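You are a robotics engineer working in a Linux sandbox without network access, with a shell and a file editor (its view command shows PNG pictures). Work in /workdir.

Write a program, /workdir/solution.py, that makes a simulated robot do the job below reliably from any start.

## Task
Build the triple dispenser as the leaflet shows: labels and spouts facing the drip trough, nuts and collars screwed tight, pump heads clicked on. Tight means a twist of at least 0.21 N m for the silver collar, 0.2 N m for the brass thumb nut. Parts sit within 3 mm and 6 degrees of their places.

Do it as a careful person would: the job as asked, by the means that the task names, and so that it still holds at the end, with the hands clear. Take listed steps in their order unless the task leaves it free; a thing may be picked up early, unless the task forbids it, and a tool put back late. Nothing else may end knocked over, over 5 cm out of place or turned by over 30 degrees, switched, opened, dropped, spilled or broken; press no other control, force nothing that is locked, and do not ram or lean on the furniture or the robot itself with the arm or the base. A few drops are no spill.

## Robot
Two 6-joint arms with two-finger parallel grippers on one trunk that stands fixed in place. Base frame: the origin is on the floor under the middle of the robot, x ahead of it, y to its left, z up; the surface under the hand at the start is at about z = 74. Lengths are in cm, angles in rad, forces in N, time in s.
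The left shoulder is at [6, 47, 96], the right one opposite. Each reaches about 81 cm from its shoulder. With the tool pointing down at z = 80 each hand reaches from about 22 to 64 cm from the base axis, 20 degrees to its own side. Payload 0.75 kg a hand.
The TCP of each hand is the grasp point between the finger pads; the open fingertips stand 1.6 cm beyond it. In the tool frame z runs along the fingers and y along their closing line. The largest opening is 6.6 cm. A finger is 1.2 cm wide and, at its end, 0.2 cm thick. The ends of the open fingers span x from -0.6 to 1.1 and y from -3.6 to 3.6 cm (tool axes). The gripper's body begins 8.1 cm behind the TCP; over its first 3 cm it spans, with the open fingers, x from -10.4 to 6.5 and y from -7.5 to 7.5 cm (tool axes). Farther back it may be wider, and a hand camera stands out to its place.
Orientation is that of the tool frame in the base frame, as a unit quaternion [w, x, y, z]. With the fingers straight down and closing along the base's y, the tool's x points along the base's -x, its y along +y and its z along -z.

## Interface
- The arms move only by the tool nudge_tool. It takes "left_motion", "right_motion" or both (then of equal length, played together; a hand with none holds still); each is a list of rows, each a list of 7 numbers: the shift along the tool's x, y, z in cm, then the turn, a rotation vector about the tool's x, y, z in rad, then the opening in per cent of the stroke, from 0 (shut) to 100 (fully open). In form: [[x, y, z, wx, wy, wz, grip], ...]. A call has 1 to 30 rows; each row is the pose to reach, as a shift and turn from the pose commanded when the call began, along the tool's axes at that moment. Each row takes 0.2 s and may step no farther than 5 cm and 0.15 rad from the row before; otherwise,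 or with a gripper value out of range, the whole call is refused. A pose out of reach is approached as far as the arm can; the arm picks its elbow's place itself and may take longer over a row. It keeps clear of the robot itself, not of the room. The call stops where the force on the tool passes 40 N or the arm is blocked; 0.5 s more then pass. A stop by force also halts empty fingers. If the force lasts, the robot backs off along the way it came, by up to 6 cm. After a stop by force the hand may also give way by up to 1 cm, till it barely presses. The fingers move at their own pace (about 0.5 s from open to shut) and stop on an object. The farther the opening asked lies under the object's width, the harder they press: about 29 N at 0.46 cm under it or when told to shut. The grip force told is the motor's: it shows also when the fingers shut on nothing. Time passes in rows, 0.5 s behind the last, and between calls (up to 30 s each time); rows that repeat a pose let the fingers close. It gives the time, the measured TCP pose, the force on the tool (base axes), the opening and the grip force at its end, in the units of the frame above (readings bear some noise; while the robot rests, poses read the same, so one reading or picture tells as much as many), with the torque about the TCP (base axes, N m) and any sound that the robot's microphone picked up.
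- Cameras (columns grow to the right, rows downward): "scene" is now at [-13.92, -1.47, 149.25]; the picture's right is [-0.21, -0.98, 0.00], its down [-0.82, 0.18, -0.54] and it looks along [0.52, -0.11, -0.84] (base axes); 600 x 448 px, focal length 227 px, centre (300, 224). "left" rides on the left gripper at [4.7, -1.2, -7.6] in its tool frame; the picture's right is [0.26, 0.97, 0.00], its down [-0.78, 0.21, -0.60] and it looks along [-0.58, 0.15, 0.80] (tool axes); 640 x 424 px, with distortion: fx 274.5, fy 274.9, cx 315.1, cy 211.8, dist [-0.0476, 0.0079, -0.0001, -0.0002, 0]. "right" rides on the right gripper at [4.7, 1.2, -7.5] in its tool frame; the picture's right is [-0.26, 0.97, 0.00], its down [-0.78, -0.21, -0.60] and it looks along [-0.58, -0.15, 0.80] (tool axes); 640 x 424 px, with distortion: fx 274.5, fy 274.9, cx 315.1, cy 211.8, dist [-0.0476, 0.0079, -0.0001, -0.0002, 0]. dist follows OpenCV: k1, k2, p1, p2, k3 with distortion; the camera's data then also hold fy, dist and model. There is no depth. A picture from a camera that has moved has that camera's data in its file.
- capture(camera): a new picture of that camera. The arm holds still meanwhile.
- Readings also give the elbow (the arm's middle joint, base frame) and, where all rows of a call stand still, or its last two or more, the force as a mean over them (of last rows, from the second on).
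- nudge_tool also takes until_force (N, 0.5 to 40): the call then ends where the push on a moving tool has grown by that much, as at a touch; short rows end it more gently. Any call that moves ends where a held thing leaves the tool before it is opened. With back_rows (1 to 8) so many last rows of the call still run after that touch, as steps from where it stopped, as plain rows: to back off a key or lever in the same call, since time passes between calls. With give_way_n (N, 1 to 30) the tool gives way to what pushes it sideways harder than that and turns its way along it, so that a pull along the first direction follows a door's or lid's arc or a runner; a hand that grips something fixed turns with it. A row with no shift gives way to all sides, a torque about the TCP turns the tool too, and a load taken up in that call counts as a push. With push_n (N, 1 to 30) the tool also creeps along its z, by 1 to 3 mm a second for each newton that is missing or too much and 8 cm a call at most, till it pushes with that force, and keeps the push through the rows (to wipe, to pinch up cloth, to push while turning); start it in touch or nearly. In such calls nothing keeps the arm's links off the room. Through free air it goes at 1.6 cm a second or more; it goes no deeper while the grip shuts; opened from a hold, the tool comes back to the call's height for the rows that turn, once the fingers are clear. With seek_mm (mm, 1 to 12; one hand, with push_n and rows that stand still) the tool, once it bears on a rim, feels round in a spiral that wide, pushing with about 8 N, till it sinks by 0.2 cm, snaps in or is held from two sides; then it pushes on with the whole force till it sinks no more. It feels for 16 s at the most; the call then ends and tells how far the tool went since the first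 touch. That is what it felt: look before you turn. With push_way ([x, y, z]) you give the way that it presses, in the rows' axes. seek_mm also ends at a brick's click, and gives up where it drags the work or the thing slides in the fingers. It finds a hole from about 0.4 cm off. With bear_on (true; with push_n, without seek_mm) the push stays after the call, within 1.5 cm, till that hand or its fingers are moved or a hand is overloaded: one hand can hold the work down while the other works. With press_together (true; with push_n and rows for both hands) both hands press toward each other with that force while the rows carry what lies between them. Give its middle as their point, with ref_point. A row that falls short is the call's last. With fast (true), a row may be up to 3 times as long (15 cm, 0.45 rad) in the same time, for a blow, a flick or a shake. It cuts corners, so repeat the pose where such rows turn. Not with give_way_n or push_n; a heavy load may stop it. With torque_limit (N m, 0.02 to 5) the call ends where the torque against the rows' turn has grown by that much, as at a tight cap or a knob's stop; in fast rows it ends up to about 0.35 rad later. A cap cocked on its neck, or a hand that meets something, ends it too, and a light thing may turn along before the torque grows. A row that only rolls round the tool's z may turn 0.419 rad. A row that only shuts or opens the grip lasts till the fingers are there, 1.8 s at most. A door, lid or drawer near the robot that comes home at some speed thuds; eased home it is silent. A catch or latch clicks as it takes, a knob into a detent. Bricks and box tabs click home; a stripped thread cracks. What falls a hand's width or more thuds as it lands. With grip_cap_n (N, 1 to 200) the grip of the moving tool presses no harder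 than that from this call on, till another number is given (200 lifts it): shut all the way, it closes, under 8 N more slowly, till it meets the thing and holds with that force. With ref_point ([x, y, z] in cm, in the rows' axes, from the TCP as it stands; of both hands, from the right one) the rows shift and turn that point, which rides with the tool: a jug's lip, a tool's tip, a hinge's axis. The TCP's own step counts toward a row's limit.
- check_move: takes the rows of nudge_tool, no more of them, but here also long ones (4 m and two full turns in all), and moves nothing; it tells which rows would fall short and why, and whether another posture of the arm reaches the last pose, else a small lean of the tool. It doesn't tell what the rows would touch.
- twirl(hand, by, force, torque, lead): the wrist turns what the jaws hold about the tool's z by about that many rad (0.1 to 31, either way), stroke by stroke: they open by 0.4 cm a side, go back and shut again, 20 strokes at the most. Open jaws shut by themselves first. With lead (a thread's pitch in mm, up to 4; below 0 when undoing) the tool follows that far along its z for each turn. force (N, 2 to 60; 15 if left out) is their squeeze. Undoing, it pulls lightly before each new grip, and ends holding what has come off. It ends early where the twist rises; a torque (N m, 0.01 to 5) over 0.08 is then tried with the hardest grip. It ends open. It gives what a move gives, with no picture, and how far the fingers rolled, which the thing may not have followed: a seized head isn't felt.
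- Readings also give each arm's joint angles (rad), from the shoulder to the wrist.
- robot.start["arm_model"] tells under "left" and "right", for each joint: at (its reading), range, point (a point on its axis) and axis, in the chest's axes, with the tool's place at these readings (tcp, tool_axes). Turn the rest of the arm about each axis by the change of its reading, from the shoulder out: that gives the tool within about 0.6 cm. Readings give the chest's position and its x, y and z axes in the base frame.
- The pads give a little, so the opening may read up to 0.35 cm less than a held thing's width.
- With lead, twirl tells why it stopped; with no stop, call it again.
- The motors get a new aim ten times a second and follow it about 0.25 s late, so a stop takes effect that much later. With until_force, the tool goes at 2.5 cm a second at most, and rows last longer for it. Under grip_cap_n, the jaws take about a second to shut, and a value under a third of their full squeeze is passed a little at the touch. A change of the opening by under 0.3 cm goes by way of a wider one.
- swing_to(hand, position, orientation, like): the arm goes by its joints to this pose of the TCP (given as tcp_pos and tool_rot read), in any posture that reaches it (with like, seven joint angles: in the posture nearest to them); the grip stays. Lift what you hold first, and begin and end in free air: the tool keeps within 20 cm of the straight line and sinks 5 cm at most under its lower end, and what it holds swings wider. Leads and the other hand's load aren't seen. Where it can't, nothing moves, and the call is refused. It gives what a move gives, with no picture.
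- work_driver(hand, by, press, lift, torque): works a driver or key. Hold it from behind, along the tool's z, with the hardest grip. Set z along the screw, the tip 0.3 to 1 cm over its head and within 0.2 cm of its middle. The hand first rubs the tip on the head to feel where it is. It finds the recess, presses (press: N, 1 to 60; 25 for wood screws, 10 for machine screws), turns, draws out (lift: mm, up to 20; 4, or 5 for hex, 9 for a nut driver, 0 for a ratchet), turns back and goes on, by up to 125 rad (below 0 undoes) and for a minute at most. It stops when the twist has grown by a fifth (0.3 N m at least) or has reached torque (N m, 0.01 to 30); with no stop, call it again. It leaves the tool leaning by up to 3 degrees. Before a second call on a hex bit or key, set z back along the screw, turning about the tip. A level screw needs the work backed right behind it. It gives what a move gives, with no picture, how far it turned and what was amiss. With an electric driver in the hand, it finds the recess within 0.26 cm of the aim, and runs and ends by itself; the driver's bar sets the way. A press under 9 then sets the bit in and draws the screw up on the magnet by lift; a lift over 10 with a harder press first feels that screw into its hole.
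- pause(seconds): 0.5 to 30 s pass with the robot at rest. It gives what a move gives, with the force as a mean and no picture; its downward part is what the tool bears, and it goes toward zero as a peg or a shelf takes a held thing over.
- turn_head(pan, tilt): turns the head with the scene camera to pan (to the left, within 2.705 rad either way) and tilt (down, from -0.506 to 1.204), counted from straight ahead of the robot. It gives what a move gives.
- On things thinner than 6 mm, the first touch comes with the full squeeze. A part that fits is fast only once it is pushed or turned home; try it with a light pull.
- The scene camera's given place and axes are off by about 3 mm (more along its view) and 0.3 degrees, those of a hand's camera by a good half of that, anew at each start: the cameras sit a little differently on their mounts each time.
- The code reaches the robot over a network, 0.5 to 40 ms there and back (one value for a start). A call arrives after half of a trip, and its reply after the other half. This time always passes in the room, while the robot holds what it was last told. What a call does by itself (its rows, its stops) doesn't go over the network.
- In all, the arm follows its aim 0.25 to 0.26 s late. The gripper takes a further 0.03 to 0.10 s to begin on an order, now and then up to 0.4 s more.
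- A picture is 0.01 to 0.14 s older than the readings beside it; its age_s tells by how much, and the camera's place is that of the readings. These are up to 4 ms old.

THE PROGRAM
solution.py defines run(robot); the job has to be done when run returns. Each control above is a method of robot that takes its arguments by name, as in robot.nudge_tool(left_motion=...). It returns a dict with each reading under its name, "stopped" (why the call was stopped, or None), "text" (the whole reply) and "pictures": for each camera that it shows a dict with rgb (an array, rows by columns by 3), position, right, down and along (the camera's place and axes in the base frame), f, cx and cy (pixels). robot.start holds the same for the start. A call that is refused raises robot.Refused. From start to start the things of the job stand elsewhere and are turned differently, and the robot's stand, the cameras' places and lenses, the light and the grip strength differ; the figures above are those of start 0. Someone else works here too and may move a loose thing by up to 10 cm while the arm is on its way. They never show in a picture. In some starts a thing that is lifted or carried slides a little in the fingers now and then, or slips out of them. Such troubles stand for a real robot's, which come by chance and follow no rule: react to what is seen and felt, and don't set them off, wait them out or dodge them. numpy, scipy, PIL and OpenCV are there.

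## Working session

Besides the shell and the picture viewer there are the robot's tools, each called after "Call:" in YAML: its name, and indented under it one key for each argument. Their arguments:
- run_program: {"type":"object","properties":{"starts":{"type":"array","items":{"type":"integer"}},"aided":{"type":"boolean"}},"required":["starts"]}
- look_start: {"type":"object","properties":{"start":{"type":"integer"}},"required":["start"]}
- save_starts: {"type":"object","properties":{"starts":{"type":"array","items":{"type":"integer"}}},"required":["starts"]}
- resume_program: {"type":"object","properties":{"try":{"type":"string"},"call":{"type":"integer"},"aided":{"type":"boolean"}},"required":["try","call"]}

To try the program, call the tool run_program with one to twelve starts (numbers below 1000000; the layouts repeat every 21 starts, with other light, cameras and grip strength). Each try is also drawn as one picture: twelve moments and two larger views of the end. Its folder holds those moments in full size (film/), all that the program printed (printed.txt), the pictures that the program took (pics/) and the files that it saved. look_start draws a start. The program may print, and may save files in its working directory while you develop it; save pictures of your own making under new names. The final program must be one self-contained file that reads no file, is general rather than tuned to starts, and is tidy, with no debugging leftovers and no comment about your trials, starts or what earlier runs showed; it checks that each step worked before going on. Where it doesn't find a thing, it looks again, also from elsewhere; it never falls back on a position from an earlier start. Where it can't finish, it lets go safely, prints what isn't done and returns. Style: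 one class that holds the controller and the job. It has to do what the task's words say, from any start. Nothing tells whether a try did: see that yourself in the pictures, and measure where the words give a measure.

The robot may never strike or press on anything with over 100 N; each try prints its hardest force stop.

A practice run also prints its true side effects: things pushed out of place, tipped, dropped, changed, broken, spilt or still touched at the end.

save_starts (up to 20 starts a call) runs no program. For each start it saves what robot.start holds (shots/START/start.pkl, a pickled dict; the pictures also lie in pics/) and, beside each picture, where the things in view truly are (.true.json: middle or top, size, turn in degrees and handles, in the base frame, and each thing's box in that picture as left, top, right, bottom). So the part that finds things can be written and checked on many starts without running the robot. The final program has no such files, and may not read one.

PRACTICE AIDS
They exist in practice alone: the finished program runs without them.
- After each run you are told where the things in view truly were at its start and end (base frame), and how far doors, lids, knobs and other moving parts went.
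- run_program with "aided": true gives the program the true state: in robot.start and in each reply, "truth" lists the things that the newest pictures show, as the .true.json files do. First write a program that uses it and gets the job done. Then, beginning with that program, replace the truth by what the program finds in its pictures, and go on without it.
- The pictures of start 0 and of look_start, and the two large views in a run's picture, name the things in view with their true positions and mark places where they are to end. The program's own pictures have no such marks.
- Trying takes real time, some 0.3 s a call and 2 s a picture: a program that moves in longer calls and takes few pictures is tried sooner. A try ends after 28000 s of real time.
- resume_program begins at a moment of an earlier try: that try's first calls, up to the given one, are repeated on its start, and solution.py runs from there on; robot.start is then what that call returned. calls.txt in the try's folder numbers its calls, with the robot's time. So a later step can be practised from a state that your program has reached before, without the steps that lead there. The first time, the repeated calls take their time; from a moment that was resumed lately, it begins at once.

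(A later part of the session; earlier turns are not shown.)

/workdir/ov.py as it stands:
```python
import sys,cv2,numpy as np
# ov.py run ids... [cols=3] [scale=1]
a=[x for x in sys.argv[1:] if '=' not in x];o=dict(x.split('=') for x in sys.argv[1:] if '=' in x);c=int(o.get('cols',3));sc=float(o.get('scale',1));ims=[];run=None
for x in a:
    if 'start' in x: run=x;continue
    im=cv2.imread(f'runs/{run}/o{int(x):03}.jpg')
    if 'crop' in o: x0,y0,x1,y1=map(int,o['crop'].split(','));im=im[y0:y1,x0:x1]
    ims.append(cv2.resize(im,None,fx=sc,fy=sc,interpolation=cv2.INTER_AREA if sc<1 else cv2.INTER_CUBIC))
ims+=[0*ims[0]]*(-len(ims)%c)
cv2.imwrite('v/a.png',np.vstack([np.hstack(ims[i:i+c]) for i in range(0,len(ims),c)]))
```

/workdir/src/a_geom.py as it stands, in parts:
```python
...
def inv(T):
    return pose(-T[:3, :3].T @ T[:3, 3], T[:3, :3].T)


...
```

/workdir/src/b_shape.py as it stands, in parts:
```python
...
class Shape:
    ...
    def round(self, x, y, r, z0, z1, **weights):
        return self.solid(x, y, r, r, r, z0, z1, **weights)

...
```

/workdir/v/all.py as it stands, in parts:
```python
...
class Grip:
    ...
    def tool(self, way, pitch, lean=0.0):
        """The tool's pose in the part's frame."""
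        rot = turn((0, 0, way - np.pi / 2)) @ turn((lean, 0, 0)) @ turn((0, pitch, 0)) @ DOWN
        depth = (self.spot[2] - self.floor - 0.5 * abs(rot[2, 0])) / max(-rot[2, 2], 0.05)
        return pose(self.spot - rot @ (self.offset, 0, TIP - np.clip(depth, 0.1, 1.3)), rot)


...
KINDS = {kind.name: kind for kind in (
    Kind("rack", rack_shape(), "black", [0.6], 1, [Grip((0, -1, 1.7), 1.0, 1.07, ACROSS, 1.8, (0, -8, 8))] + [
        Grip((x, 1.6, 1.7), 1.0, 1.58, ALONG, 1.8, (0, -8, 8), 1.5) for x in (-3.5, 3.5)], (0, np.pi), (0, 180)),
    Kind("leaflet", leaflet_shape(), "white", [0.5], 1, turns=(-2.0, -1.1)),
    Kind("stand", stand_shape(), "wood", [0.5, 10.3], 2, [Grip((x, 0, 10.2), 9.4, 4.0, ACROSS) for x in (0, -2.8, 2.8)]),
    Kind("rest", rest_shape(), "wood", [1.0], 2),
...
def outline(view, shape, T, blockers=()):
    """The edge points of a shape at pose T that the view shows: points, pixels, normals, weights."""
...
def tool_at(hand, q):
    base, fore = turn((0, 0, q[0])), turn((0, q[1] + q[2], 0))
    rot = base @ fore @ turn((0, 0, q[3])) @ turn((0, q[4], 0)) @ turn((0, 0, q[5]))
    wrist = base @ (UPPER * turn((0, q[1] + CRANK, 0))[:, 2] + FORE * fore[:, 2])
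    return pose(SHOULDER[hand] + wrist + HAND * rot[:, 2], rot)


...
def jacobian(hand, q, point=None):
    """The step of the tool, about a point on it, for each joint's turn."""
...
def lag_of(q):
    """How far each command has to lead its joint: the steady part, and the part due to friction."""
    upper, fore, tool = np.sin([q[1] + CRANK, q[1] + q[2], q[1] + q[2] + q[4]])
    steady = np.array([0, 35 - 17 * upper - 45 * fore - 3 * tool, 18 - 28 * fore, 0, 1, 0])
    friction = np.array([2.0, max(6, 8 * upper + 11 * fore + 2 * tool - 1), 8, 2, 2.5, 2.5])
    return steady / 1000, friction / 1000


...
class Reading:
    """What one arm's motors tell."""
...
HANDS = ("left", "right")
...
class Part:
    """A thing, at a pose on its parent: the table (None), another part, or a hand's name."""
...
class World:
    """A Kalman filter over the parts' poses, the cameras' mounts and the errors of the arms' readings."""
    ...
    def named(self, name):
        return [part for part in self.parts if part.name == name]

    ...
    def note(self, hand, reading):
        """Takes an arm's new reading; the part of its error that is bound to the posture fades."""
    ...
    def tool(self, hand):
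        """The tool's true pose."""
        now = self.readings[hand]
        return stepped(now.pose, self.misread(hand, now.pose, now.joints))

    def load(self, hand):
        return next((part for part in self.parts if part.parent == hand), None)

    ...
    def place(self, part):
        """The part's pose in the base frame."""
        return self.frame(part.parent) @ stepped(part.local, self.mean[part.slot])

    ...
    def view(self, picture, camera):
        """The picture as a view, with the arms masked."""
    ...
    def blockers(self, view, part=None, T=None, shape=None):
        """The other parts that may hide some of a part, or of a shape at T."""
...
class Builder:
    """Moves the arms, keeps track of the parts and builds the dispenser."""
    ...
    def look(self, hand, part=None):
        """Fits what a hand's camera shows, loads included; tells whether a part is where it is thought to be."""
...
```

View /workdir/v/a.png

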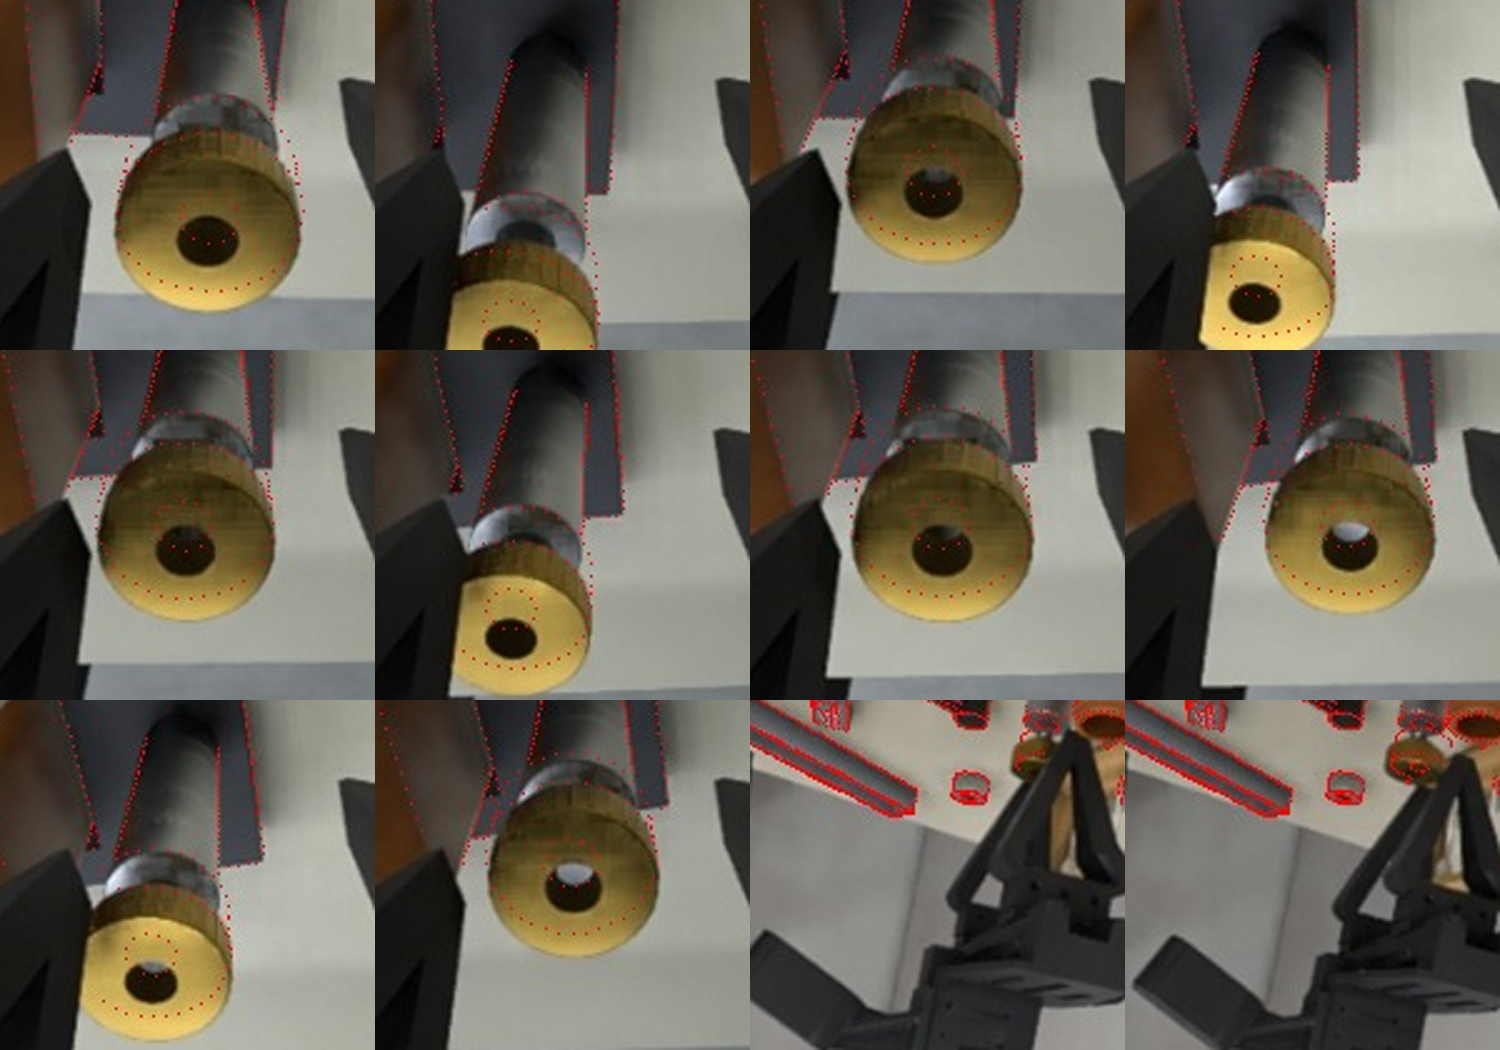

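```bash
cd /workdir && for s in 18 6; do sed 's/\b0\././g;s/  */ /g;s/rack \[[^]]*\]-\?[0-9]*//g;s/; the commanded pose is now the measured one//' runs/015_start$s/log.txt | awk '/== fit nut/{f=1} /== fit pump/{f=0} f' | grep -v 'width\|tor=\| l *h' | cut -c1-130 | head -75; done
```

```text
 559 c293 == fit nut
 559 c293 grasp nut left 21 0 1.2 [64.6 30.1 74.0]
 578 c295 #65 l nut - 
 580 c297 #66 l nut - 
 587 c302 in [.11 -.00 1.05]
 592 c304 #67 l nut - 
 596 c305 lower -.25 -.20 F [-5 6 4]
 598 c307 lower -.70 -.11 F [-4 4 0] TOUCH [-2 3 7]
 602 c310 down nut [47.7 -3.3 74.0]
 602 c310 grasp nut right 7 0 .3 [47.7 -3.3 74.0]
 611 c313 #68 r NOT SEEN nut - 
 611 c313 TROUBLE the nut is not where it should be
 613 c314 == seek nut
 613 c314 found [48.7 -5.5 74.0] -
 613 c314 == fit nut
 613 c314 grasp nut right 7 0 .3 [48.7 -5.5 74.0]
 615 c316 #69 r NOT SEEN nut - 
 615 c316 TROUBLE the nut is not where it should be
 617 c317 == seek nut
 617 c317 found [50.9 -12.1 74.0] -
 617 c317 == fit nut
 617 c317 grasp nut right 0 0 .0 [50.9 -12.1 74.0]
 619 c319 #70 r nut - 
 622 c321 #71 r nut - 
 628 c326 TROUBLE the fingers do not get around the nut
 630 c327 == fit nut
 630 c327 grasp nut right 0 0 .0 [50.9 -12.0 74.0]
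 631 c329 #72 r nut - 
 634 c331 #73 r nut - 
 639 c334 in [-.03 -.00 .86]
 646 c337 #74 l nut -  [-.11 -.21 1.80][-.7 .4 .0]
 646 c338 #75 r nut -  [-.13 -.26 1.72][-.7 -.8 -.0]
 653 c343 #76 l nut -  [.08 .08 1.66][.4 -1.3 .0]
 653 c344 #77 r nut -  [.12 .09 1.63][.9 -2.1 .0]
 660 c349 #78 r nut -  [-.04 .05 1.51][.2 .1 -.0]
 663 c350 lower .75 [.13 .03 .74][-.0 .0 -.0] F [0 -0 3]
 665 c352 lower .35 [.16 .04 .70][.1 -.0 .0] F [-2 -2 2] TOUCH [-2 -1 9]
 668 c356 #79 r nut - 
 668 c356 == screw nut
 676 c358 #80 r None None  h .83
 679 c361 #82 r None None  h .88
 690 c365 rolled 5.49
 696 c370 #84 r None None  h .85
 710 c378 rolled 5.49
 716 c383 #86 r None None  h .79
 726 c387 rolled 5.50
 732 c392 #88 r None None  h .67
 744 c398 rolled 5.49
 750 c403 #90 r None None  h .57
 762 c410 rolled 5.48
 768 c415 #92 r None None  h .48
 780 c421 rolled 5.50
 785 c426 #94 r None None  h .37
 796 c431 rolled 5.49
 802 c436 #96 r None None  h .26
 812 c441 rolled 2.62
 816 c446 #98 r None None  h .23
 826 c451 ! unt=30 /1 r1 the held thing lef F [-1 -1 0] M-.02
 832 c452 rolled 1.99
 836 c457 #100 r None None  h .14
 848 c464 rolled 2.36
 852 c469 #102 r None None  h .06
 867 c478 rolled .59
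 870 c483 #104 r None None  h .07
 884 c489 rolled 1.20
 888 c494 #106 r None None  h .10
 783 c434 == fit nut
 783 c434 grasp nut left 21 0 1.2 [34.4 26.3 74.0]
 790 c436 #96 l nut - 
 794 c439 #97 l nut - 
 802 c445 in [.02 -.00 .98]
 811 c448 #98 l nut - 
 817 c449 lower -.25 .13 F [-1 0 1]
 820 c450 lower -.70 .08 F [-4 5 4]
 824 c453 down nut [47.9 -3.2 74.0]
 824 c453 grasp nut right 7 0 .3 [47.9 -3.2 74.0]
 835 c456 #99 r nut - 
 838 c458 #100 r nut - 
 843 c462 TROUBLE the fingers do not get around the nut
 845 c463 == fit nut
 845 c463 grasp nut right 7 0 .3 [48.3 -3.5 74.0]
 846 c465 #101 r nut - 
 850 c467 #102 r nut - 
 858 c474 in [.03 .00 1.05]
 866 c477 #103 l nut -  [-.10 -.35 2.57][-.9 1.3 -.0]
 866 c478 #104 r nut -  [-.14 -.29 2.62][-1.7 2.6 -.0]
 874 c483 #105 l nut -  [-.10 -.06 1.64][-.5 1.0 -.0]
 874 c484 #106 r nut -  [-.05 .03 1.64][-.0 1.1 -.0]
 880 c486 lower .75 [-.05 .04 1.04][.0 -.1 .0] F [-1 -1 2] TOUCH [-4 -3 12]
 888 c487 wiggle .25 [-.02 .06 .99][.2 .1 .0]
 890 c489 lower .75 [-.00 .06 .96][.1 -.0 .0] F [-4 -3 5] TOUCH [-6 -4 15]
 892 c491 lower .35 [.07 .14 .83][.4 -.5 .0] F [-1 -0 -1] TOUCH [-6 -3 16]
 896 c495 #107 r nut - 
 896 c495 == screw nut
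 903 c497 #108 r None None  h .90
 906 c500 #110 r None None  h .92
 916 c503 rolled 5.48
 921 c508 #112 r None None  h .89
 932 c512 rolled 5.50
 937 c517 #114 r None None  h .81
 951 c523 rolled 5.49
 956 c528 #116 r None None  h .70
 968 c533 rolled 5.48
 974 c538 #118 r None None  h .58
 982 c542 rolled 1.49
 985 c547 #120 r None None  h .56
 997 c554 rolled .74
 1000 c559 #122 r None None  h .54
 1019 c568 rolled 1.99
 1022 c573 #124 r None None  h .49
 1035 c580 TROUBLE the nut was not caught on its thread
 1038 c582 == fit nut
 1038 c582 == screw nut
 1040 c585 #125 r None None  h .48
 1043 c588 #127 r None None  h .48
 1056 c594 rolled 5.49
 1062 c599 #129 r None None  h .38
 1074 c605 rolled 5.50
 1080 c610 #131 r None None  h .26
 1089 c614 rolled 3.21
 1094 c619 #133 r None None  h .20
 1105 c625 rolled .53
 1108 c630 #135 r None None  h .18
 1122 c637 rolled .85
 1126 c642 #137 r None None  h .17
```

```bash
cd /workdir && python3 ov.py 015_start18 80 82 84 88 92 96 98 100 102 104 106 105 015_start6 110 114 118 120 122 124 127 131 133 135 137 136 cols=6 scale=1.9 crop=245,110,385,250
```

```text
(no output)
```

View /workdir/v/a.png

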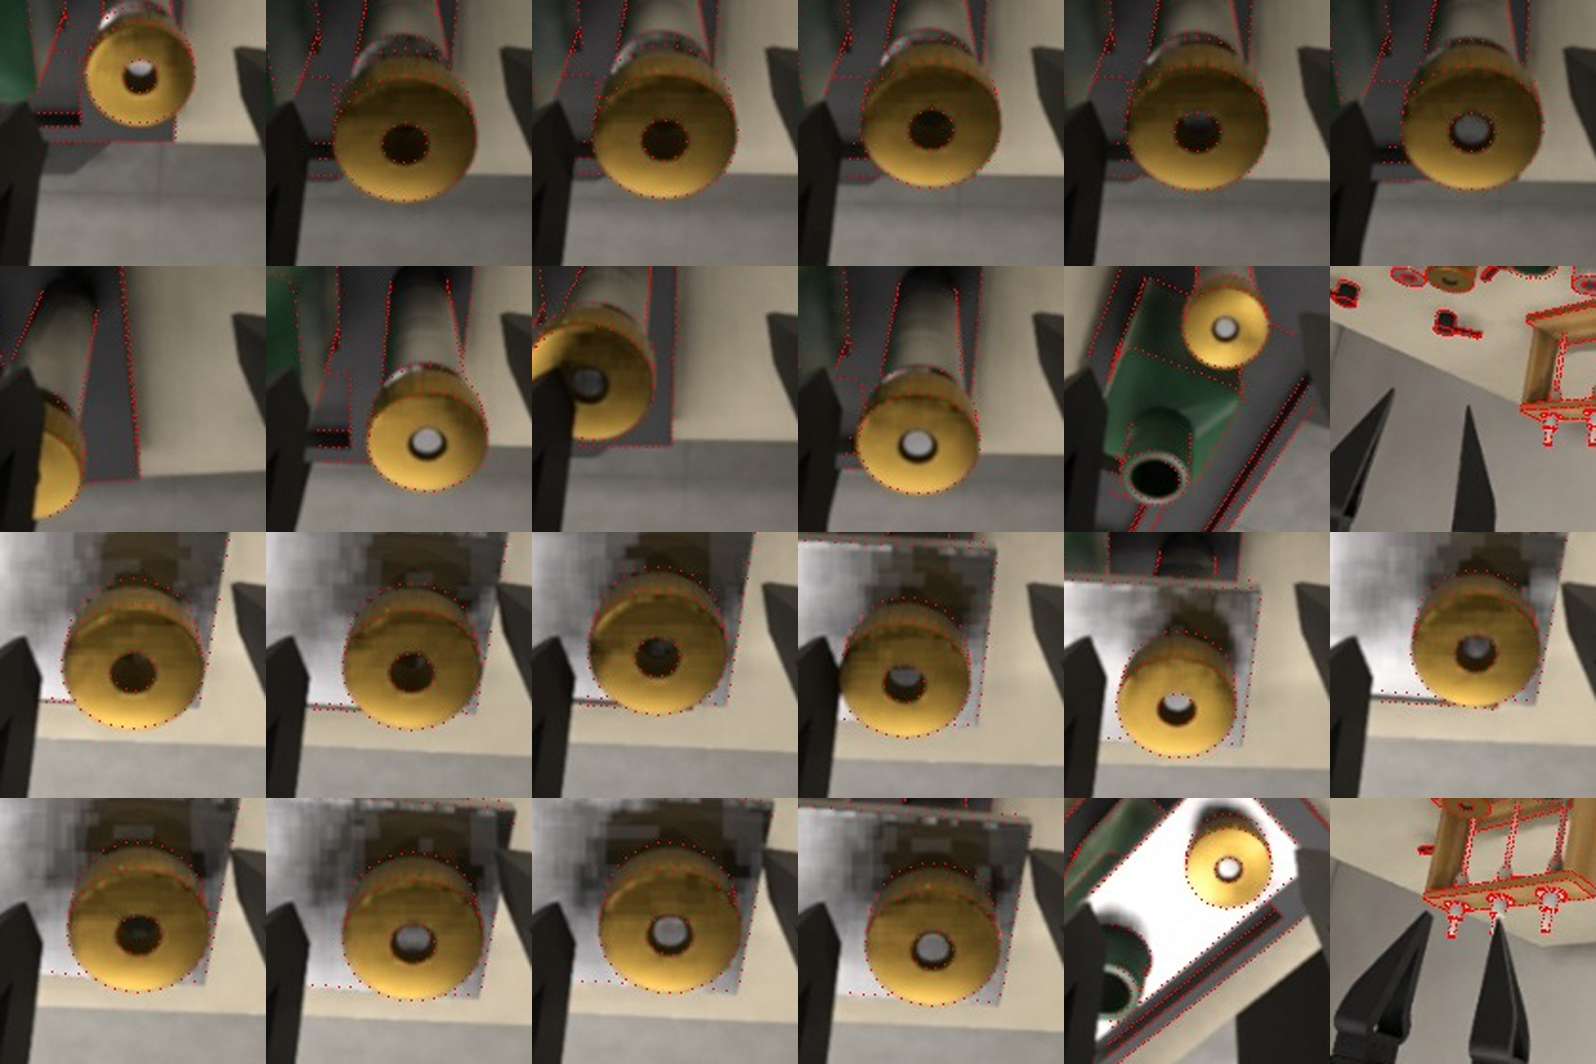

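```bash
cd /workdir && cat devlib.py && cat > t30.py <<'E'
from devlib import *
import pickle,sys
P=pickle.load(open(f'runs/{sys.argv[1]}/plays.pkl','rb'))
np.set_printoptions(precision=2,suppress=True,linewidth=200)
for p in P:
    if int(sys.argv[2])<=p['n']<=int(sys.argv[3]):
        h=p['h'];T=lambda q:tool_at(h,q)[:3,3]
        print(p['n'],p['fn'][-3:],'a0',T(p['a0']),'q0',T(p['q0']),f"{p['a0'][5]:.2f}/{p['q0'][5]:.2f}",'->a',T(p['aims'][-1]),'q',T(p['q']),f"{p['q'][5]:.2f}",'F',p['f'].round(0),(p['stop'] or '')[-70:-45])
E
python3 t30.py 015_start18 432 470; grep -l "thumb nut" shots/*/*.true.json shots/*/pics/*.true.json 2>/dev/null | head -3
```

```text
import pickle,json,sys,glob
_src=''.join(open(f).read() for f in sorted(glob.glob('/workdir/src/[a-z]_*.py')))
exec(compile(_src,'/workdir/v/all.py','exec'))
open('/workdir/v/all.py','w').write(_src)
432 ['relax', 'relax', 'drive'] a0 [ 38.56 -21.27  88.31] q0 [ 38.15 -21.58  87.47] 2.75/2.73 ->a [ 38.4  -21.38  88.23] q [ 38.15 -21.58  87.47] 2.73 F [3. 0. 3.] 
433 ['screw', 'set_grip', 'set_grip'] a0 [ 38.4  -21.38  88.23] q0 [ 38.15 -21.58  87.47] 2.73/2.73 ->a [ 38.4  -21.38  88.23] q [ 38.16 -21.54  87.47] 2.73 F [ 2.  2. -0.] 
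437 ['settle', 'trim', 'drive'] a0 [ 38.4  -21.38  88.23] q0 [ 38.12 -21.53  87.47] -2.75/-2.75 ->a [ 38.42 -21.4   88.23] q [ 38.09 -21.49  87.47] -2.77 F [0. 1. 0.] 
438 ['settle', 'trim', 'drive'] a0 [ 38.42 -21.4   88.23] q0 [ 38.09 -21.49  87.47] -2.77/-2.77 ->a [ 38.43 -21.41  88.23] q [ 38.09 -21.58  87.49] -2.76 F [-1. -1.  0.] 
439 ['screw', 'set_grip', 'set_grip'] a0 [ 38.43 -21.41  88.23] q0 [ 38.09 -21.58  87.49] -2.76/-2.76 ->a [ 38.43 -21.41  88.23] q [ 38.12 -21.6   87.49] -2.76 F [ 1.  0. -0.] 
440 ['screw', 'follow', 'drive'] a0 [ 38.43 -21.41  88.23] q0 [ 38.12 -21.6   87.49] -2.76/-2.76 ->a [ 38.53 -21.3   88.26] q [ 38.12 -21.6   87.49] -2.76 F [-3. -1.  0.] 
442 ['relax', 'relax', 'drive'] a0 [ 38.68 -22.59  87.58] q0 [ 38.68 -22.59  87.58] -0.13/-0.13 ->a [ 38.94 -22.41  88.34] q [ 38.64 -22.56  87.59] -0.14 F [ 0.  1. -2.] 
443 ['screw', 'set_grip', 'set_grip'] a0 [ 38.94 -22.41  88.34] q0 [ 38.64 -22.56  87.59] -0.14/-0.14 ->a [ 38.94 -22.41  88.34] q [ 38.72 -22.64  87.63] -0.15 F [ 0.  0. -2.] 
447 ['sink', 'follow', 'drive'] a0 [ 38.94 -22.41  88.34] q0 [ 39.94 -23.96  87.9 ] -2.74/-2.72 ->a [ 38.14 -21.09  87.76] q [ 38.22 -20.99  88.24] -2.76 F [-2. -1.  1.] 
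448 ['sink', 'follow', 'drive'] a0 [ 38.14 -21.09  87.76] q0 [ 38.22 -20.99  88.24] -2.75/-2.76 ->a [ 38.27 -21.18  87.62] q [ 38.43 -21.04  87.97] -2.75 F [-2.  0.  1.] 
449 ['settle', 'trim', 'drive'] a0 [ 38.27 -21.18  87.62] q0 [ 38.43 -21.04  87.97] -2.75/-2.75 ->a [ 38.19 -21.1   88.76] q [ 38.04 -21.25  88.03] -2.76 F [ 1.  1. -2.] 
450 ['screw', 'set_grip', 'set_grip'] a0 [ 38.19 -21.1   88.76] q0 [ 38.04 -21.25  88.03] -2.75/-2.76 ->a [ 38.19 -21.1   88.76] q [ 38.05 -21.29  88.05] -2.76 F [3. 1. 1.] 
451 ['screw', 'follow', 'drive'] a0 [ 38.19 -21.1   88.76] q0 [ 38.05 -21.29  88.05] -2.75/-2.76 ->a [ 38.43 -21.01  88.85] q [ 38.45 -21.31  88.15] -2.75 F [-1. -1.  0.] e held thing left the too
453 ['relax', 'relax', 'drive'] a0 [ 38.45 -21.31  88.15] q0 [ 38.4  -21.28  88.17] -0.76/-0.76 ->a [ 38.67 -21.09  88.98] q [ 38.33 -21.29  88.2 ] -0.77 F [ 1.  1. -1.] 
454 ['screw', 'set_grip', 'set_grip'] a0 [ 38.67 -21.09  88.98] q0 [ 38.33 -21.29  88.2 ] -0.76/-0.77 ->a [ 38.67 -21.09  88.98] q [ 38.39 -21.24  88.31] -0.77 F [ 2.  2. -2.] 
458 ['sink', 'follow', 'drive'] a0 [ 38.67 -21.09  88.98] q0 [ 38.41 -21.19  88.35] -2.75/-2.74 ->a [ 37.01 -21.51  88.46] q [ 37.14 -21.47  87.94] -2.75 F [ 4.  3. -1.] 
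459 ['sink', 'follow', 'drive'] a0 [ 37.01 -21.51  88.46] q0 [ 37.14 -21.47  87.94] -2.75/-2.75 ->a [ 36.74 -21.76  87.43] q [ 36.95 -21.57  87.79] -2.76 F [-0. -0.  1.] 
460 ['settle', 'trim', 'drive'] a0 [ 36.74 -21.76  87.43] q0 [ 36.95 -21.57  87.79] -2.75/-2.76 ->a [ 36.89 -21.54  88.5 ] q [ 36.71 -21.58  87.85] -2.76 F [ 1.  1. -1.] 
461 ['settle', 'trim', 'drive'] a0 [ 36.89 -21.54  88.5 ] q0 [ 36.71 -21.58  87.85] -2.76/-2.76 ->a [ 36.95 -21.64  88.56] q [ 36.79 -21.68  87.91] -2.76 F [ 1.  1. -2.] 
462 ['screw', 'set_grip', 'set_grip'] a0 [ 36.95 -21.64  88.56] q0 [ 36.79 -21.68  87.91] -2.75/-2.76 ->a [ 36.95 -21.64  88.56] q [ 36.79 -21.72  87.93] -2.76 F [ 2.  2. -0.] 
463 ['screw', 'follow', 'drive'] a0 [ 36.95 -21.64  88.56] q0 [ 36.79 -21.72  87.93] -2.75/-2.76 ->a [ 37.19 -21.43  88.65] q [ 36.8  -21.71  87.94] -2.76 F [ 0. -2.  0.] 
465 ['relax', 'relax', 'drive'] a0 [ 37.56 -22.83  87.96] q0 [ 37.56 -22.83  87.96] -0.40/-0.40 ->a [ 37.82 -22.67  88.67] q [ 37.51 -22.87  87.96] -0.40 F [ 1.  1. -2.] 
466 ['screw', 'set_grip', 'set_grip'] a0 [ 37.82 -22.67  88.67] q0 [ 37.51 -22.87  87.96] -0.40/-0.40 ->a [ 37.82 -22.67  88.67] q [ 37.58 -22.81  88.11] -0.40 F [ 2.  2. -2.] 
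470 ['sink', 'follow', 'drive'] a0 [ 37.82 -22.67  88.67] q0 [ 37.79 -22.8   88.27] -2.75/-2.75 ->a [ 37.7  -20.93  87.57] q [ 37.76 -21.22  87.7 ] -2.75 F [-4. -2. -1.] 
```

```bash
cd /workdir && cat > t31.py <<'E'
from devlib import *
import pickle,sys
np.set_printoptions(precision=2,suppress=True,linewidth=200,sign=' ')
for run in sys.argv[1:]:
    P=pickle.load(open(f'runs/{run}/plays.pkl','rb'));print(run)
    L={int(l.split()[1][1:]):l for l in open(f'runs/{run}/log.txt') if ' tor=' in l}
    for a,b,c in zip(P,P[1:],P[2:]):
        if a['n']+1 in L:
            h=a['h'];A,B=tool_at(h,a['q']),tool_at(h,b['q0']);d=(B-A)[:3,3];l=L[a['n']+1]
            print(a['n']+1,a['step'][6:9],'hard' if '0.3' in l.split()[3] else 'soft','left' if 'held' in l else 'torq' if 'grew' in l else '    ',f"{b['q0'][5]-a['q'][5]:.2f}",'d',d,'in tool',B[:3,:3].T@d,'tilt',np.degrees(B[:2,2]-A[:2,2]).round(1),'F',b['f'].round(0))
E
python3 t31.py 015_start10 015_start6 015_start18 015_start2 015_start12 | awk '{print}' | sed 's/\b0\././g;s/  */ /g' | cut -c1-120 | awk 'NR<22||NR>40'
```

```text
015_start10
366 nut soft torq 1.57 d [ .75 -1.14 -.2 ] in tool [ 1.31 -.37 .21] tilt [-.1 -1. ] F [-5. -2. -.]
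380 nut hard 1.99 d [ .67 -.67 -.04] in tool [ .61 -.72 .03] tilt [ .5 -.2] F [-4. -2. -.]
391 nut soft left 1.76 d [ 1.47 -1.33 .17] in tool [ 1.46 -1.34 -.17] tilt [ 1. -.4] F [ . 1. -.]
405 nut hard 1.99 d [ .6 -.63 -.05] in tool [ .55 -.67 .04] tilt [ .7 -.3] F [-5. -3. .]
419 nut soft left 1.78 d [ 1.38 -1.43 .03] in tool [ 1.5 -1.3 -.04] tilt [ 1.2 -.7] F [-3. -2. -2.]
430 nut hard 2.00 d [ .41 -.45 . ] in tool [ .39 -.47 -.01] tilt [ .4 -.3] F [-4. -3. .]
443 nut soft 5.52 d [ .55 .02 .03] in tool [ .29 .46 -.04] tilt [ 1.1 .6] F [-3. -2. -.]
454 nut soft left 1.50 d [ 1.1 -1.34 .03] in tool [ 1.62 -.63 -.03] tilt [ .8 -.6] F [-1. -. -.]
468 nut hard 1.99 d [ .48 -.47 -.02] in tool [ .39 -.55 .01] tilt [ .2 . ] F [-2. -1. .]
494 nut soft left 1.38 d [ 1.2 -1.65 -.06] in tool [ 1.99 -.46 .09] tilt [ .7 -.6] F [-2. -2. -1.]
506 nut hard 2.00 d [ .44 -.43 -.01] in tool [ .35 -.51 . ] tilt [ .4 -.1] F [-2. -1. -3.]
520 nut soft 5.51 d [-.2 .29 .05] in tool [ .14 -.32 -.04] tilt [-. -.] F [-. -1. -1.]
534 nut soft left 1.78 d [ 1.18 -1.52 .09] in tool [ 1.52 -1.18 -.01] tilt [ .5 -.8] F [-2. -1. -1.]
545 nut hard 1.99 d [ .43 -.47 -.04] in tool [ .38 -.51 .03] tilt [ .4 -.2] F [-2. -. -.]
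559 nut soft left 1.58 d [ 1.14 -1.36 .01] in tool [ 1.55 -.86 -.03] tilt [ .8 -.4] F [-3. -1. -3.]
572 nut hard 1.99 d [ .26 -.29 -.01] in tool [ .24 -.31 .01] tilt [ .3 -.3] F [-1. -2. 1.]
584 nut soft left 1.65 d [ 1.05 -1.53 .04] in tool [ 1.65 -.86 -.02] tilt [ .6 -.7] F [-. -1. -1.]
611 nut soft torq 1.59 d [ .92 -1.68 -.09] in tool [ 1.81 -.61 .12] tilt [ .2 -1. ] F [-. -1. -2.]
623 nut hard 1.99 d [ .28 -.56 -.03] in tool [ .49 -.39 .03] tilt [ .1 -.3] F [ . 1. 1.]
635 nut soft left 2.31 d [ .82 -1.37 .03] in tool [ .74 -1.41 -.04] tilt [ .3 -.7] F [-2. -1. -1.]
1012 col soft 5.49 d [-.1 -.04 -.37] in tool [-.08 -.06 .37] tilt [ . -.2] F [ . 1. 2.]
1020 col soft torq 1.81 d [-.08 -.21 -.27] in tool [ .21 .08 .27] tilt [-.2 -.3] F [-2. -1. -2.]
1032 col hard torq .23 d [ .1 .04 .11] in tool [ .1 -.03 -.11] tilt [ .4 .1] F [-2. -. -3.]
1046 col hard torq .23 d [ .09 -.04 .06] in tool [ .09 .04 -.06] tilt [ .1 .2] F [-. . -3.]
015_start6
503 nut soft 5.48 d [-.01 -.03 -.05] in tool [-.03 -. .05] tilt [-. .2] F [-. . -1.]
512 nut soft 5.50 d [ .06 .14 -.11] in tool [ .15 -. .11] tilt [ .4 .4] F [ . -1. 1.]
523 nut soft 5.49 d [ .06 .11 -.07] in tool [ .13 .01 .07] tilt [ .3 .3] F [ . . -.]
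533 nut soft 5.48 d [-.01 -.13 -.09] in tool [-.12 .03 .1 ] tilt [-. .] F [ 2. 3. 3.]
542 nut soft torq 1.49 d [ .3 -.93 -.1 ] in tool [ .95 .18 .17] tilt [-.3 -.9] F [-2. -1. -3.]
554 nut hard left .74 d [ .99 -.58 .15] in tool [ 1.14 .22 -.04] tilt [ 1.1 .4] F [ 1. . -2.]
568 nut hard 1.99 d [ .07 .05 .06] in tool [-.05 -.07 -.06] tilt [ .3 .2] F [ 1. 1. -1.]
594 nut soft 5.49 d [ .03 -.02 -.1 ] in tool [-.01 .03 .1 ] tilt [ .1 -. ] F [ . -2. -.]
605 nut soft 5.50 d [ .03 .17 -.13] in tool [ .17 -.04 .12] tilt [ .5 .3] F [ 3. 2. -.]
614 nut soft torq 3.21 d [-.14 -.06 -.09] in tool [ .16 -. .08] tilt [-.1 -.1] F [ 1. 1. -4.]
625 nut hard torq .53 d [ .35 -.11 -.01] in tool [ .36 .07 .04] tilt [ .6 .2] F [ 3. 3. 1.]
637 nut hard left .85 d [ .97 -.82 .11] in tool [ 1.23 .33 -.02] tilt [ .6 .1] F [ . . -2.]
758 col soft 5.50 d [-.07 -.05 -.37] in tool [-.05 -.08 .37] tilt [-.3 -.3] F [ 1. -1. .]
767 col soft 5.49 d [ .03 -.04 -.54] in tool [-.01 . .54] tilt [-.1 -.3] F [ 1. 2. -1.]
776 col soft torq 2.06 d [-.17 -.28 -.51] in tool [ .25 .2 .51] tilt [-.6 -.8] F [-1. -1. -8.]
790 col hard left .74 d [ .8 -.17 .52] in tool [ .87 -.02 -.43] tilt [ 1. .9] F [ 2. 2. -1.]
800 col hard torq .14 d [ .04 .13 .02] in tool [ .09 -.1 -.02] tilt [ .3 .1] F [ . -1. -3.]
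015_start18
365 nut soft 5.49 d [ .05 . -.09] in tool [ .02 .04 .09] tilt [ .4 .1] F [ 3. 2. .]
378 nut soft 5.49 d [ .1 .16 -.04] in tool [ .19 .01 .04] tilt [ .3 .4] F [ 2. 1. -.]
387 nut soft 5.50 d [ .07 -.02 -.05] in tool [ .02 .07 .05] tilt [ .3 . ] F [ 3. 2. 3.]
398 nut soft 5.49 d [ .11 .2 -.11] in tool [ .23 -. .12] tilt [ .6 .5] F [ 2. 1. .]
410 nut soft 5.48 d [ .07 -.03 -.03] in tool [ .01 .08 .03] tilt [ .1 -. ] F [ 2. 2. 4.]
421 nut soft 5.50 d [ .03 . -.06] in tool [ .01 .03 .06] tilt [ .2 -. ] F [-1. -1. 1.]
431 nut soft 5.49 d [-.01 . -.07] in tool [-.01 -.01 .07] tilt [ .1 .1] F [ 3. . 3.]
441 nut soft left 2.62 d [ .56 -.99 .09] in tool [ .3 -1.1 -.09] tilt [ .3 -.8] F [ . 1. -2.]
452 nut hard 1.99 d [-.05 .03 .02] in tool [-.02 .05 -.02] tilt [-.1 .1] F [ 1. 1. -1.]
464 nut soft left 2.36 d [ .76 -1.12 .02] in tool [ .62 -1.2 -. ] tilt [ .2 -.6] F [ 1. 1. -2.]
478 nut hard left .59 d [ .88 -.56 .13] in tool [ 1.01 .27 -.12] tilt [ 1.2 -.1] F [ 2. 1. -2.]
489 nut hard left 1.20 d [ 1.03 -.99 .12] in tool [ 1.41 -.22 -.11] tilt [ .8 -. ] F [ 2. 1. -1.]
586 col soft 5.49 d [ .09 .02 -.47] in tool [ .06 .08 .47] tilt [ .1 -.2] F [-. -1. .]
596 col soft 5.48 d [-.13 -.09 -.51] in tool [-.13 -.09 .51] tilt [-.5 -.2] F [ . -1. -.]
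605 col soft torq 2.00 d [-.03 -.01 -.26] in tool [ .01 .03 .26] tilt [-.1 -.2] F [-2. -1. -1.]
619 col soft left 1.67 d [-.02 -.17 -.49] in tool [ .15 .07 .49] tilt [-.3 -.5] F [-2. . -2.]
633 col hard torq .34 d [ .15 .1 -.01] in tool [ .16 -.09 .01] tilt [ .6 .2] F [-1. 1. -2.]
644 col hard torq .51 d [ .24 .09 .15] in tool [ .23 -.11 -.15] tilt [ .6 .2] F [ . -1. -4.]
015_start2
526 col soft 5.50 d [-.11 -.09 -.43] in tool [-.13 -.07 .43] tilt [-.2 -.3] F [-. 1. -.]
536 col soft 5.49 d [-.23 -.13 -.45] in tool [-.21 -.16 .45] tilt [-.5 -.3] F [ 2. 2. .]
545 col soft torq 2.06 d [-.04 -.1 -.27] in tool [ .11 .03 .27] tilt [-.7 -.1] F [ 2. 2. -3.]
558 col hard left .31 d [ .42 .05 .4 ] in tool [ .43 -.01 -.39] tilt [ .8 .8] F [ 1. 1. -3.]
572 col hard left .14 d [ .18 .06 .2 ] in tool [ .19 -.01 -.2 ] tilt [ .6 .4] F [-. -. -3.]
015_start12
566 col soft 5.48 d [-.06 -.07 -.34] in tool [-.08 -.06 .34] tilt [-.4 -.2] F [-. -2. -1.]
575 col soft 5.49 d [-.25 -.16 -.4 ] in tool [-.22 -.23 .39] tilt [-.6 -.6] F [ . . -1.]
585 col soft torq 2.27 d [-.01 -.33 -.32] in tool [ .32 -.03 .33] tilt [-.4 -.6] F [-. -1. -4.]
597 col hard torq .07 d [ .13 .07 .02] in tool [ .15 -. -.01] tilt [ .2 .5] F [-1. -. -4.]
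611 col hard left -.00 d [ .03 .04 .01] in tool [ .05 -.02 -.01] tilt [ .1 .1] F [ 2. 1. -2.]
```

```bash
cd /workdir && cat >> devlib.py <<'E'
def f1(v,n=1): return '['+' '.join(f'{x:.{n}f}' for x in np.ravel(v))+']'
def restore(S):
    b=Builder.__new__(Builder);W=b.world=World();W.mean,W.cov,W.table=S['mean'].copy(),S['cov'].copy(),S['table']
    for name,slot,par,local,faces,fitted,grip in S['parts']:
        p=Part(KINDS[name],slot);p.local,p.faces,p.fitted=local.copy(),faces.copy(),fitted;p.grip=None if grip is None else p.kind.grips[grip];p.parent=par;W.parts.append(p)
    for p in W.parts:
        if isinstance(p.parent,int): p.parent=W.parts[p.parent]
    for h,d in S['rd'].items():
        r=Reading.__new__(Reading);r.__dict__.update(d);W.readings[h]=r
    b.aim,b.grip,b.learned=dict(S['aim']),dict(S['grip']),S['learned'];b.lost=[W.parts[i] for i in S['lost']];b.rack=W.parts[0] if W.parts else None
    b.adrift=set();b.watching=None;b.heard='';b.view=None
    return b
def shot(run,k):
    D=pickle.load(open(f'/workdir/runs/{run}/shot{k}.pkl','rb'));b=restore(D['state']);pic={**D['pic'],'rgb':cv2.imdecode(D['pic']['rgb'],1)}
    b.capture=lambda cam:b.world.view(pic,cam);return b,D['h'],pic,D
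def overlay(W,v,scale=1):
    im=cv2.resize(np.ascontiguousarray(v.rgb[...,::-1]),None,fx=scale,fy=scale,interpolation=cv2.INTER_CUBIC)
    for p in W.parts:
        px=outline(v,p.shape,W.place(p))[1]
        if len(px): px=outline(v,p.shape,W.place(p),W.blockers(v,p))[1]
        for x,y in ((px+.5)*scale-.5).round().astype(int): im[y:y+1+(scale>2),x:x+1+(scale>2)]=(0,255,0) if p.parent in HANDS else (0,0,255)
    return im
def set_joints(W,h,q):
    r=Reading.__new__(Reading);r.__dict__.update(vars(W.readings[h]));r.joints=q;r.pose=tool_at(h,q);W.note(h,r)
E
cat > t32.py <<'E'
from devlib import *
for run in sys.argv[1:]:
    P=pickle.load(open(f'runs/{run}/plays.pkl','rb'));print(run)
    lines=open(f'runs/{run}/log.txt').read().splitlines();k=None;on=False
    for l in lines:
        if '== screw nut' in l: on=True
        if '== fit pump' in l: on=False
        if ' #' in l: k=int(l.split('#')[1].split()[0])
        if on and ' tor=' in l:
            n=int(l.split()[1][1:]);b,h,pic,D=shot(run,k);b.look(h);W=b.world
            nut=[p for p in W.named('nut') if p.parent is b.rack][0]
            ps=[p for p in P if p['n']<n][-2:]
            set_joints(W,h,ps[0]['q0']);a=(inv(W.tool(h))@W.place(nut))[:3,3]
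            set_joints(W,h,ps[1]['q']);c=(inv(W.tool(h))@W.place(nut))[:3,3]
            print(n,k,'hard' if '0.3' in l.split()[3] else 'soft','left' if 'held' in l else 'torq' if 'grew' in l else '    ',f1(a,2),f1(c,2),f1(nut.local[:3,3],2),f1(np.degrees(W.tool(h)[:2,2])))
E
python3 t32.py 015_start6 015_start18 015_start10 | head -42
```

```text
015_start6
503 110 soft      [-0.02 0.01 1.85] [0.02 0.05 1.72] [12.78 2.24 12.12] [0.2 0.2]
512 112 soft      [-0.01 0.01 2.01] [-0.13 0.02 1.99] [12.79 2.25 12.09] [0.3 0.4]
523 114 soft      [-0.05 0.04 1.95] [0.02 0.02 1.96] [12.79 2.26 12.01] [0.8 0.2]
533 116 soft      [-0.11 -0.02 1.98] [0.08 0.03 2.00] [12.79 2.26 11.90] [0.9 0.0]
542 118 soft torq [-0.01 -0.04 2.08] [-0.16 0.03 2.06] [12.79 2.26 11.78] [1.5 0.9]
554 120 hard left [-0.03 0.01 2.56] [-0.12 0.00 2.60] [12.79 2.27 11.76] [0.6 -0.0]
568 122 hard      [-0.12 0.04 2.51] [0.06 0.04 2.55] [12.79 2.27 11.74] [0.1 -0.2]
594 127 soft      [0.01 0.05 1.73] [0.01 0.03 1.73] [12.79 2.27 11.68] [0.3 -0.1]
605 129 soft      [0.03 -0.02 1.83] [-0.03 -0.02 1.81] [12.79 2.27 11.58] [-0.0 0.3]
614 131 soft torq [-0.01 -0.01 1.76] [0.02 0.00 1.71] [12.79 2.27 11.46] [0.2 0.1]
625 133 hard torq [-0.06 -0.03 1.92] [-0.04 0.03 1.93] [12.79 2.27 11.40] [0.4 0.4]
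637 135 hard left [0.07 0.04 2.41] [0.07 0.04 2.44] [12.80 2.27 11.38] [-0.5 0.7]
015_start18
365 82 soft      [0.03 -0.06 1.74] [0.08 -0.02 1.76] [12.80 2.24 12.08] [-0.6 -0.4]
378 84 soft      [0.02 -0.01 1.99] [-0.10 0.01 1.98] [12.80 2.24 12.05] [0.2 0.4]
387 86 soft      [0.03 0.04 1.98] [0.13 0.02 2.01] [12.80 2.25 11.99] [0.0 0.0]
398 88 soft      [-0.06 -0.01 2.11] [-0.16 0.00 2.12] [12.80 2.25 11.87] [0.5 0.7]
410 90 soft      [-0.02 0.02 1.82] [0.09 -0.00 1.80] [12.80 2.26 11.77] [-0.2 -0.1]
421 92 soft      [0.03 -0.04 1.85] [0.04 -0.02 1.85] [12.80 2.26 11.68] [-0.1 0.1]
431 94 soft      [0.07 0.00 1.87] [-0.03 0.00 1.91] [12.80 2.27 11.57] [-0.2 0.7]
441 96 soft left [0.07 0.02 1.99] [0.04 -0.01 1.99] [12.80 2.27 11.46] [-0.2 0.7]
452 98 hard      [0.00 0.05 2.53] [-0.40 -0.12 2.65] [12.79 2.27 11.43] [0.4 0.3]
464 100 soft left [-0.07 0.04 2.49] [-0.07 -0.00 2.52] [12.79 2.28 11.34] [0.2 0.4]
478 102 hard left [-0.22 -0.02 2.61] [-0.17 -0.01 2.64] [12.79 2.28 11.26] [-0.3 0.5]
489 104 hard left [0.01 0.02 2.51] [0.02 0.02 2.52] [12.79 2.28 11.27] [0.0 0.5]
015_start10
366 81 soft torq [-0.06 -0.06 1.38] [0.02 0.09 1.36] [-12.81 1.97 11.99] [-0.3 0.1]
380 83 hard      [-0.25 0.05 2.37] [-0.29 0.07 2.41] [-12.81 1.96 11.95] [-0.7 0.7]
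391 85 soft left [-0.03 -0.01 2.17] [-0.15 0.09 2.23] [-12.81 1.97 11.94] [-0.2 0.1]
405 87 hard      [-0.08 -0.10 2.35] [-0.00 0.07 2.39] [-12.82 1.97 11.80] [-0.9 0.6]
419 89 soft left [-0.01 0.07 2.46] [-0.03 0.11 2.49] [-12.82 1.97 11.79] [-1.0 0.7]
430 91 hard      [0.02 -0.01 2.27] [-0.02 0.08 2.31] [-12.82 1.97 11.69] [-0.7 1.0]
443 93 soft      [0.08 -0.00 2.51] [0.08 0.09 2.64] [-12.82 1.98 11.70] [-1.5 0.9]
454 95 soft left [-0.00 -0.04 2.17] [-0.14 0.05 2.28] [-12.81 1.98 11.68] [-0.3 0.6]
468 97 hard      [-0.01 -0.06 2.69] [-0.15 0.02 2.69] [-12.82 1.98 11.59] [-0.6 0.1]
494 102 soft left [-0.04 -0.01 1.53] [-0.24 0.03 1.51] [-12.81 1.98 11.55] [0.1 -0.1]
506 104 hard      [0.03 -0.04 2.40] [0.02 0.04 2.46] [-12.81 1.98 11.52] [-1.0 -0.4]
520 106 soft      [-0.06 0.09 2.72] [-1.02 -0.32 3.07] [-12.81 1.99 11.52] [0.3 1.0]
534 108 soft left [-0.08 0.01 2.70] [-0.07 0.00 2.77] [-12.81 1.99 11.48] [0.2 -1.8]
545 110 hard      [-0.05 0.04 2.07] [-0.08 0.04 2.07] [-12.81 1.99 11.45] [-0.1 0.4]
559 112 soft left [-0.03 0.07 2.67] [-0.12 -0.02 2.69] [-12.81 1.99 11.44] [-0.5 0.6]
```

```bash
cd /workdir && cat > t33.py <<'E'
from devlib import *
import collections
G=collections.defaultdict(list)
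for run in sorted(glob.glob('runs/015_*')):
    P=pickle.load(open(f'{run}/plays.pkl','rb'));lines=open(f'{run}/log.txt').read().splitlines()
    stops={int(l.split()[1][1:]):('tor' if 'tor=' in l else 'unt')+('-left' if 'held' in l else '') for l in lines if ' ! ' in l and ('grew' in l or 'held' in l or 'the force on' in l)}
    state={h:'ok' for h in HANDS};last={}
    for p in P:
        h=p['h']
        for n in list(stops):
            if n<p['n'] and last.get('n',0)<=n: state[last['h']]=stops.pop(n)
        if 'travel' in p['fn'][-4:]: state[h]='ok'
        last=p
        if p['stop'] or p['f'][2]>4 or 'set_grip' in p['fn'] or 'wiggle' in p['fn']: continue
        q=p['q'];d=q-p['q0'];st,fr=lag_of(q)
        if abs(d[1])>.005 and abs(d[2])>.005 and 'travel' not in p['fn'][-4:]:
            r=p['aims'][-1]-q-st-np.sign(d)*fr
            G[state[h],'down' if (tool_at(h,q)-tool_at(h,p['q0']))[2,3]<0 else 'up','screw' in p['step']].append(np.r_[1000*r[1:3],(jacobian(h,q)@(r*(np.abs(d)>.005)))[:3],(jacobian(h,q)@st)[2]])
for k in sorted(G): a=np.array(G[k]);print(k,len(a),'med',f1(np.median(a,0),2),'sd',f1(a.std(0),2))
E
python3 t33.py
```

```text
('ok', 'down', False) 196 med [-1.58 -3.21 0.09 0.05 0.10 1.04] sd [59.38 81.93 0.95 1.82 1.07 0.61]
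('ok', 'down', True) 15 med [-3.15 -1.07 0.07 0.06 0.15 0.85] sd [2.64 3.01 0.05 0.05 0.08 0.20]
('ok', 'up', False) 206 med [0.33 -0.45 0.05 0.01 -0.04 1.06] sd [79.39 141.26 1.28 2.20 2.24 0.64]
('ok', 'up', True) 1 med [0.74 -4.03 0.04 0.04 0.08 0.87] sd [0.00 0.00 0.00 0.00 0.00 0.00]
('tor', 'down', True) 2 med [8.72 8.56 -0.24 -0.17 -0.61 0.78] sd [3.80 1.93 0.05 0.07 0.13 0.10]
('tor', 'up', True) 7 med [12.89 9.72 -0.18 -0.24 -0.87 0.99] sd [2.62 5.18 0.08 0.08 0.24 0.25]
('tor-left', 'down', True) 16 med [11.49 7.68 -0.28 -0.16 -0.73 0.90] sd [2.51 4.52 0.14 0.08 0.16 0.18]
('tor-left', 'up', True) 13 med [12.06 9.12 -0.24 -0.18 -0.82 1.05] sd [5.92 7.86 0.09 0.06 0.18 0.19]
('unt', 'down', False) 1 med [6.68 -12.84 -0.17 -0.20 0.01 1.84] sd [0.00 0.00 0.00 0.00 0.00 0.00]
('unt', 'up', False) 17 med [3.41 4.86 -0.12 -0.06 -0.14 0.55] sd [9.84 9.42 0.37 0.35 0.43 0.59]
('unt-left', 'down', True) 1 med [8.56 1.28 -0.21 -0.17 -0.38 0.62] sd [0.00 0.00 0.00 0.00 0.00 0.00]
('unt-left', 'up', False) 1 med [-9.75 2.01 0.09 0.00 0.21 -0.10] sd [0.00 0.00 0.00 0.00 0.00 0.00]
('unt-left', 'up', True) 1 med [14.12 9.30 -0.13 -0.13 -0.89 0.97] sd [0.00 0.00 0.00 0.00 0.00 0.00]
```

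```bash
cd /workdir && for d in runs/01[2-5]_*; do echo "$d $(grep -o 'real [0-9]* cpu [0-9]*' $d/printed.txt) $(tail -1 $d/log.txt | cut -c1-20) $(ls $d/o*.jpg 2>/dev/null | wc -l) $(stat -c %y $d/log.txt | cut -c12-19)"; done; ls runs/015_start2 | grep -v '^o\|^shot\|^state'; df -h /workdir | tail -1; du -sh runs
```

```text
runs/012_start11 real 973 cpu 92  1270 c859 == end 87 19:18:38
runs/013_start0 real 1155 cpu 78   716 c261 == end 49 19:41:51
runs/013_start16 real 1290 cpu 100   772 c373 == end 66 19:44:06
runs/013_start17 real 973 cpu 105   572 c387 == end 63 19:38:49
runs/014_start13 real 125 cpu 27    84 c46 == end 4 20:21:31
runs/014_start18 real 109 cpu 26    72 c42 == end 2 20:21:14
runs/014_start2 real 115 cpu 27    80 c47 == end 3 20:21:21
runs/014_start7 real 123 cpu 26    86 c49 == end 4 20:21:29
runs/015_start10 real 3414 cpu 368  1875 c1176 == end 199 21:48:07
runs/015_start12 real 2229 cpu 228  1268 c656 == end 137 21:28:22
runs/015_start18 real 2124 cpu 259  1188 c679 == end 142 21:26:38
runs/015_start2 real 1947 cpu 215  1040 c610 == end 125 21:23:41
runs/015_start6 real 2586 cpu 270  1419 c832 == end 174 21:34:48
calls.txt
film.png
log.txt
plays.pkl
printed.txt
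solution.py
world.pkl
/dev/vda        252G  2.9G   79G   4% /
1.4G	runs
```

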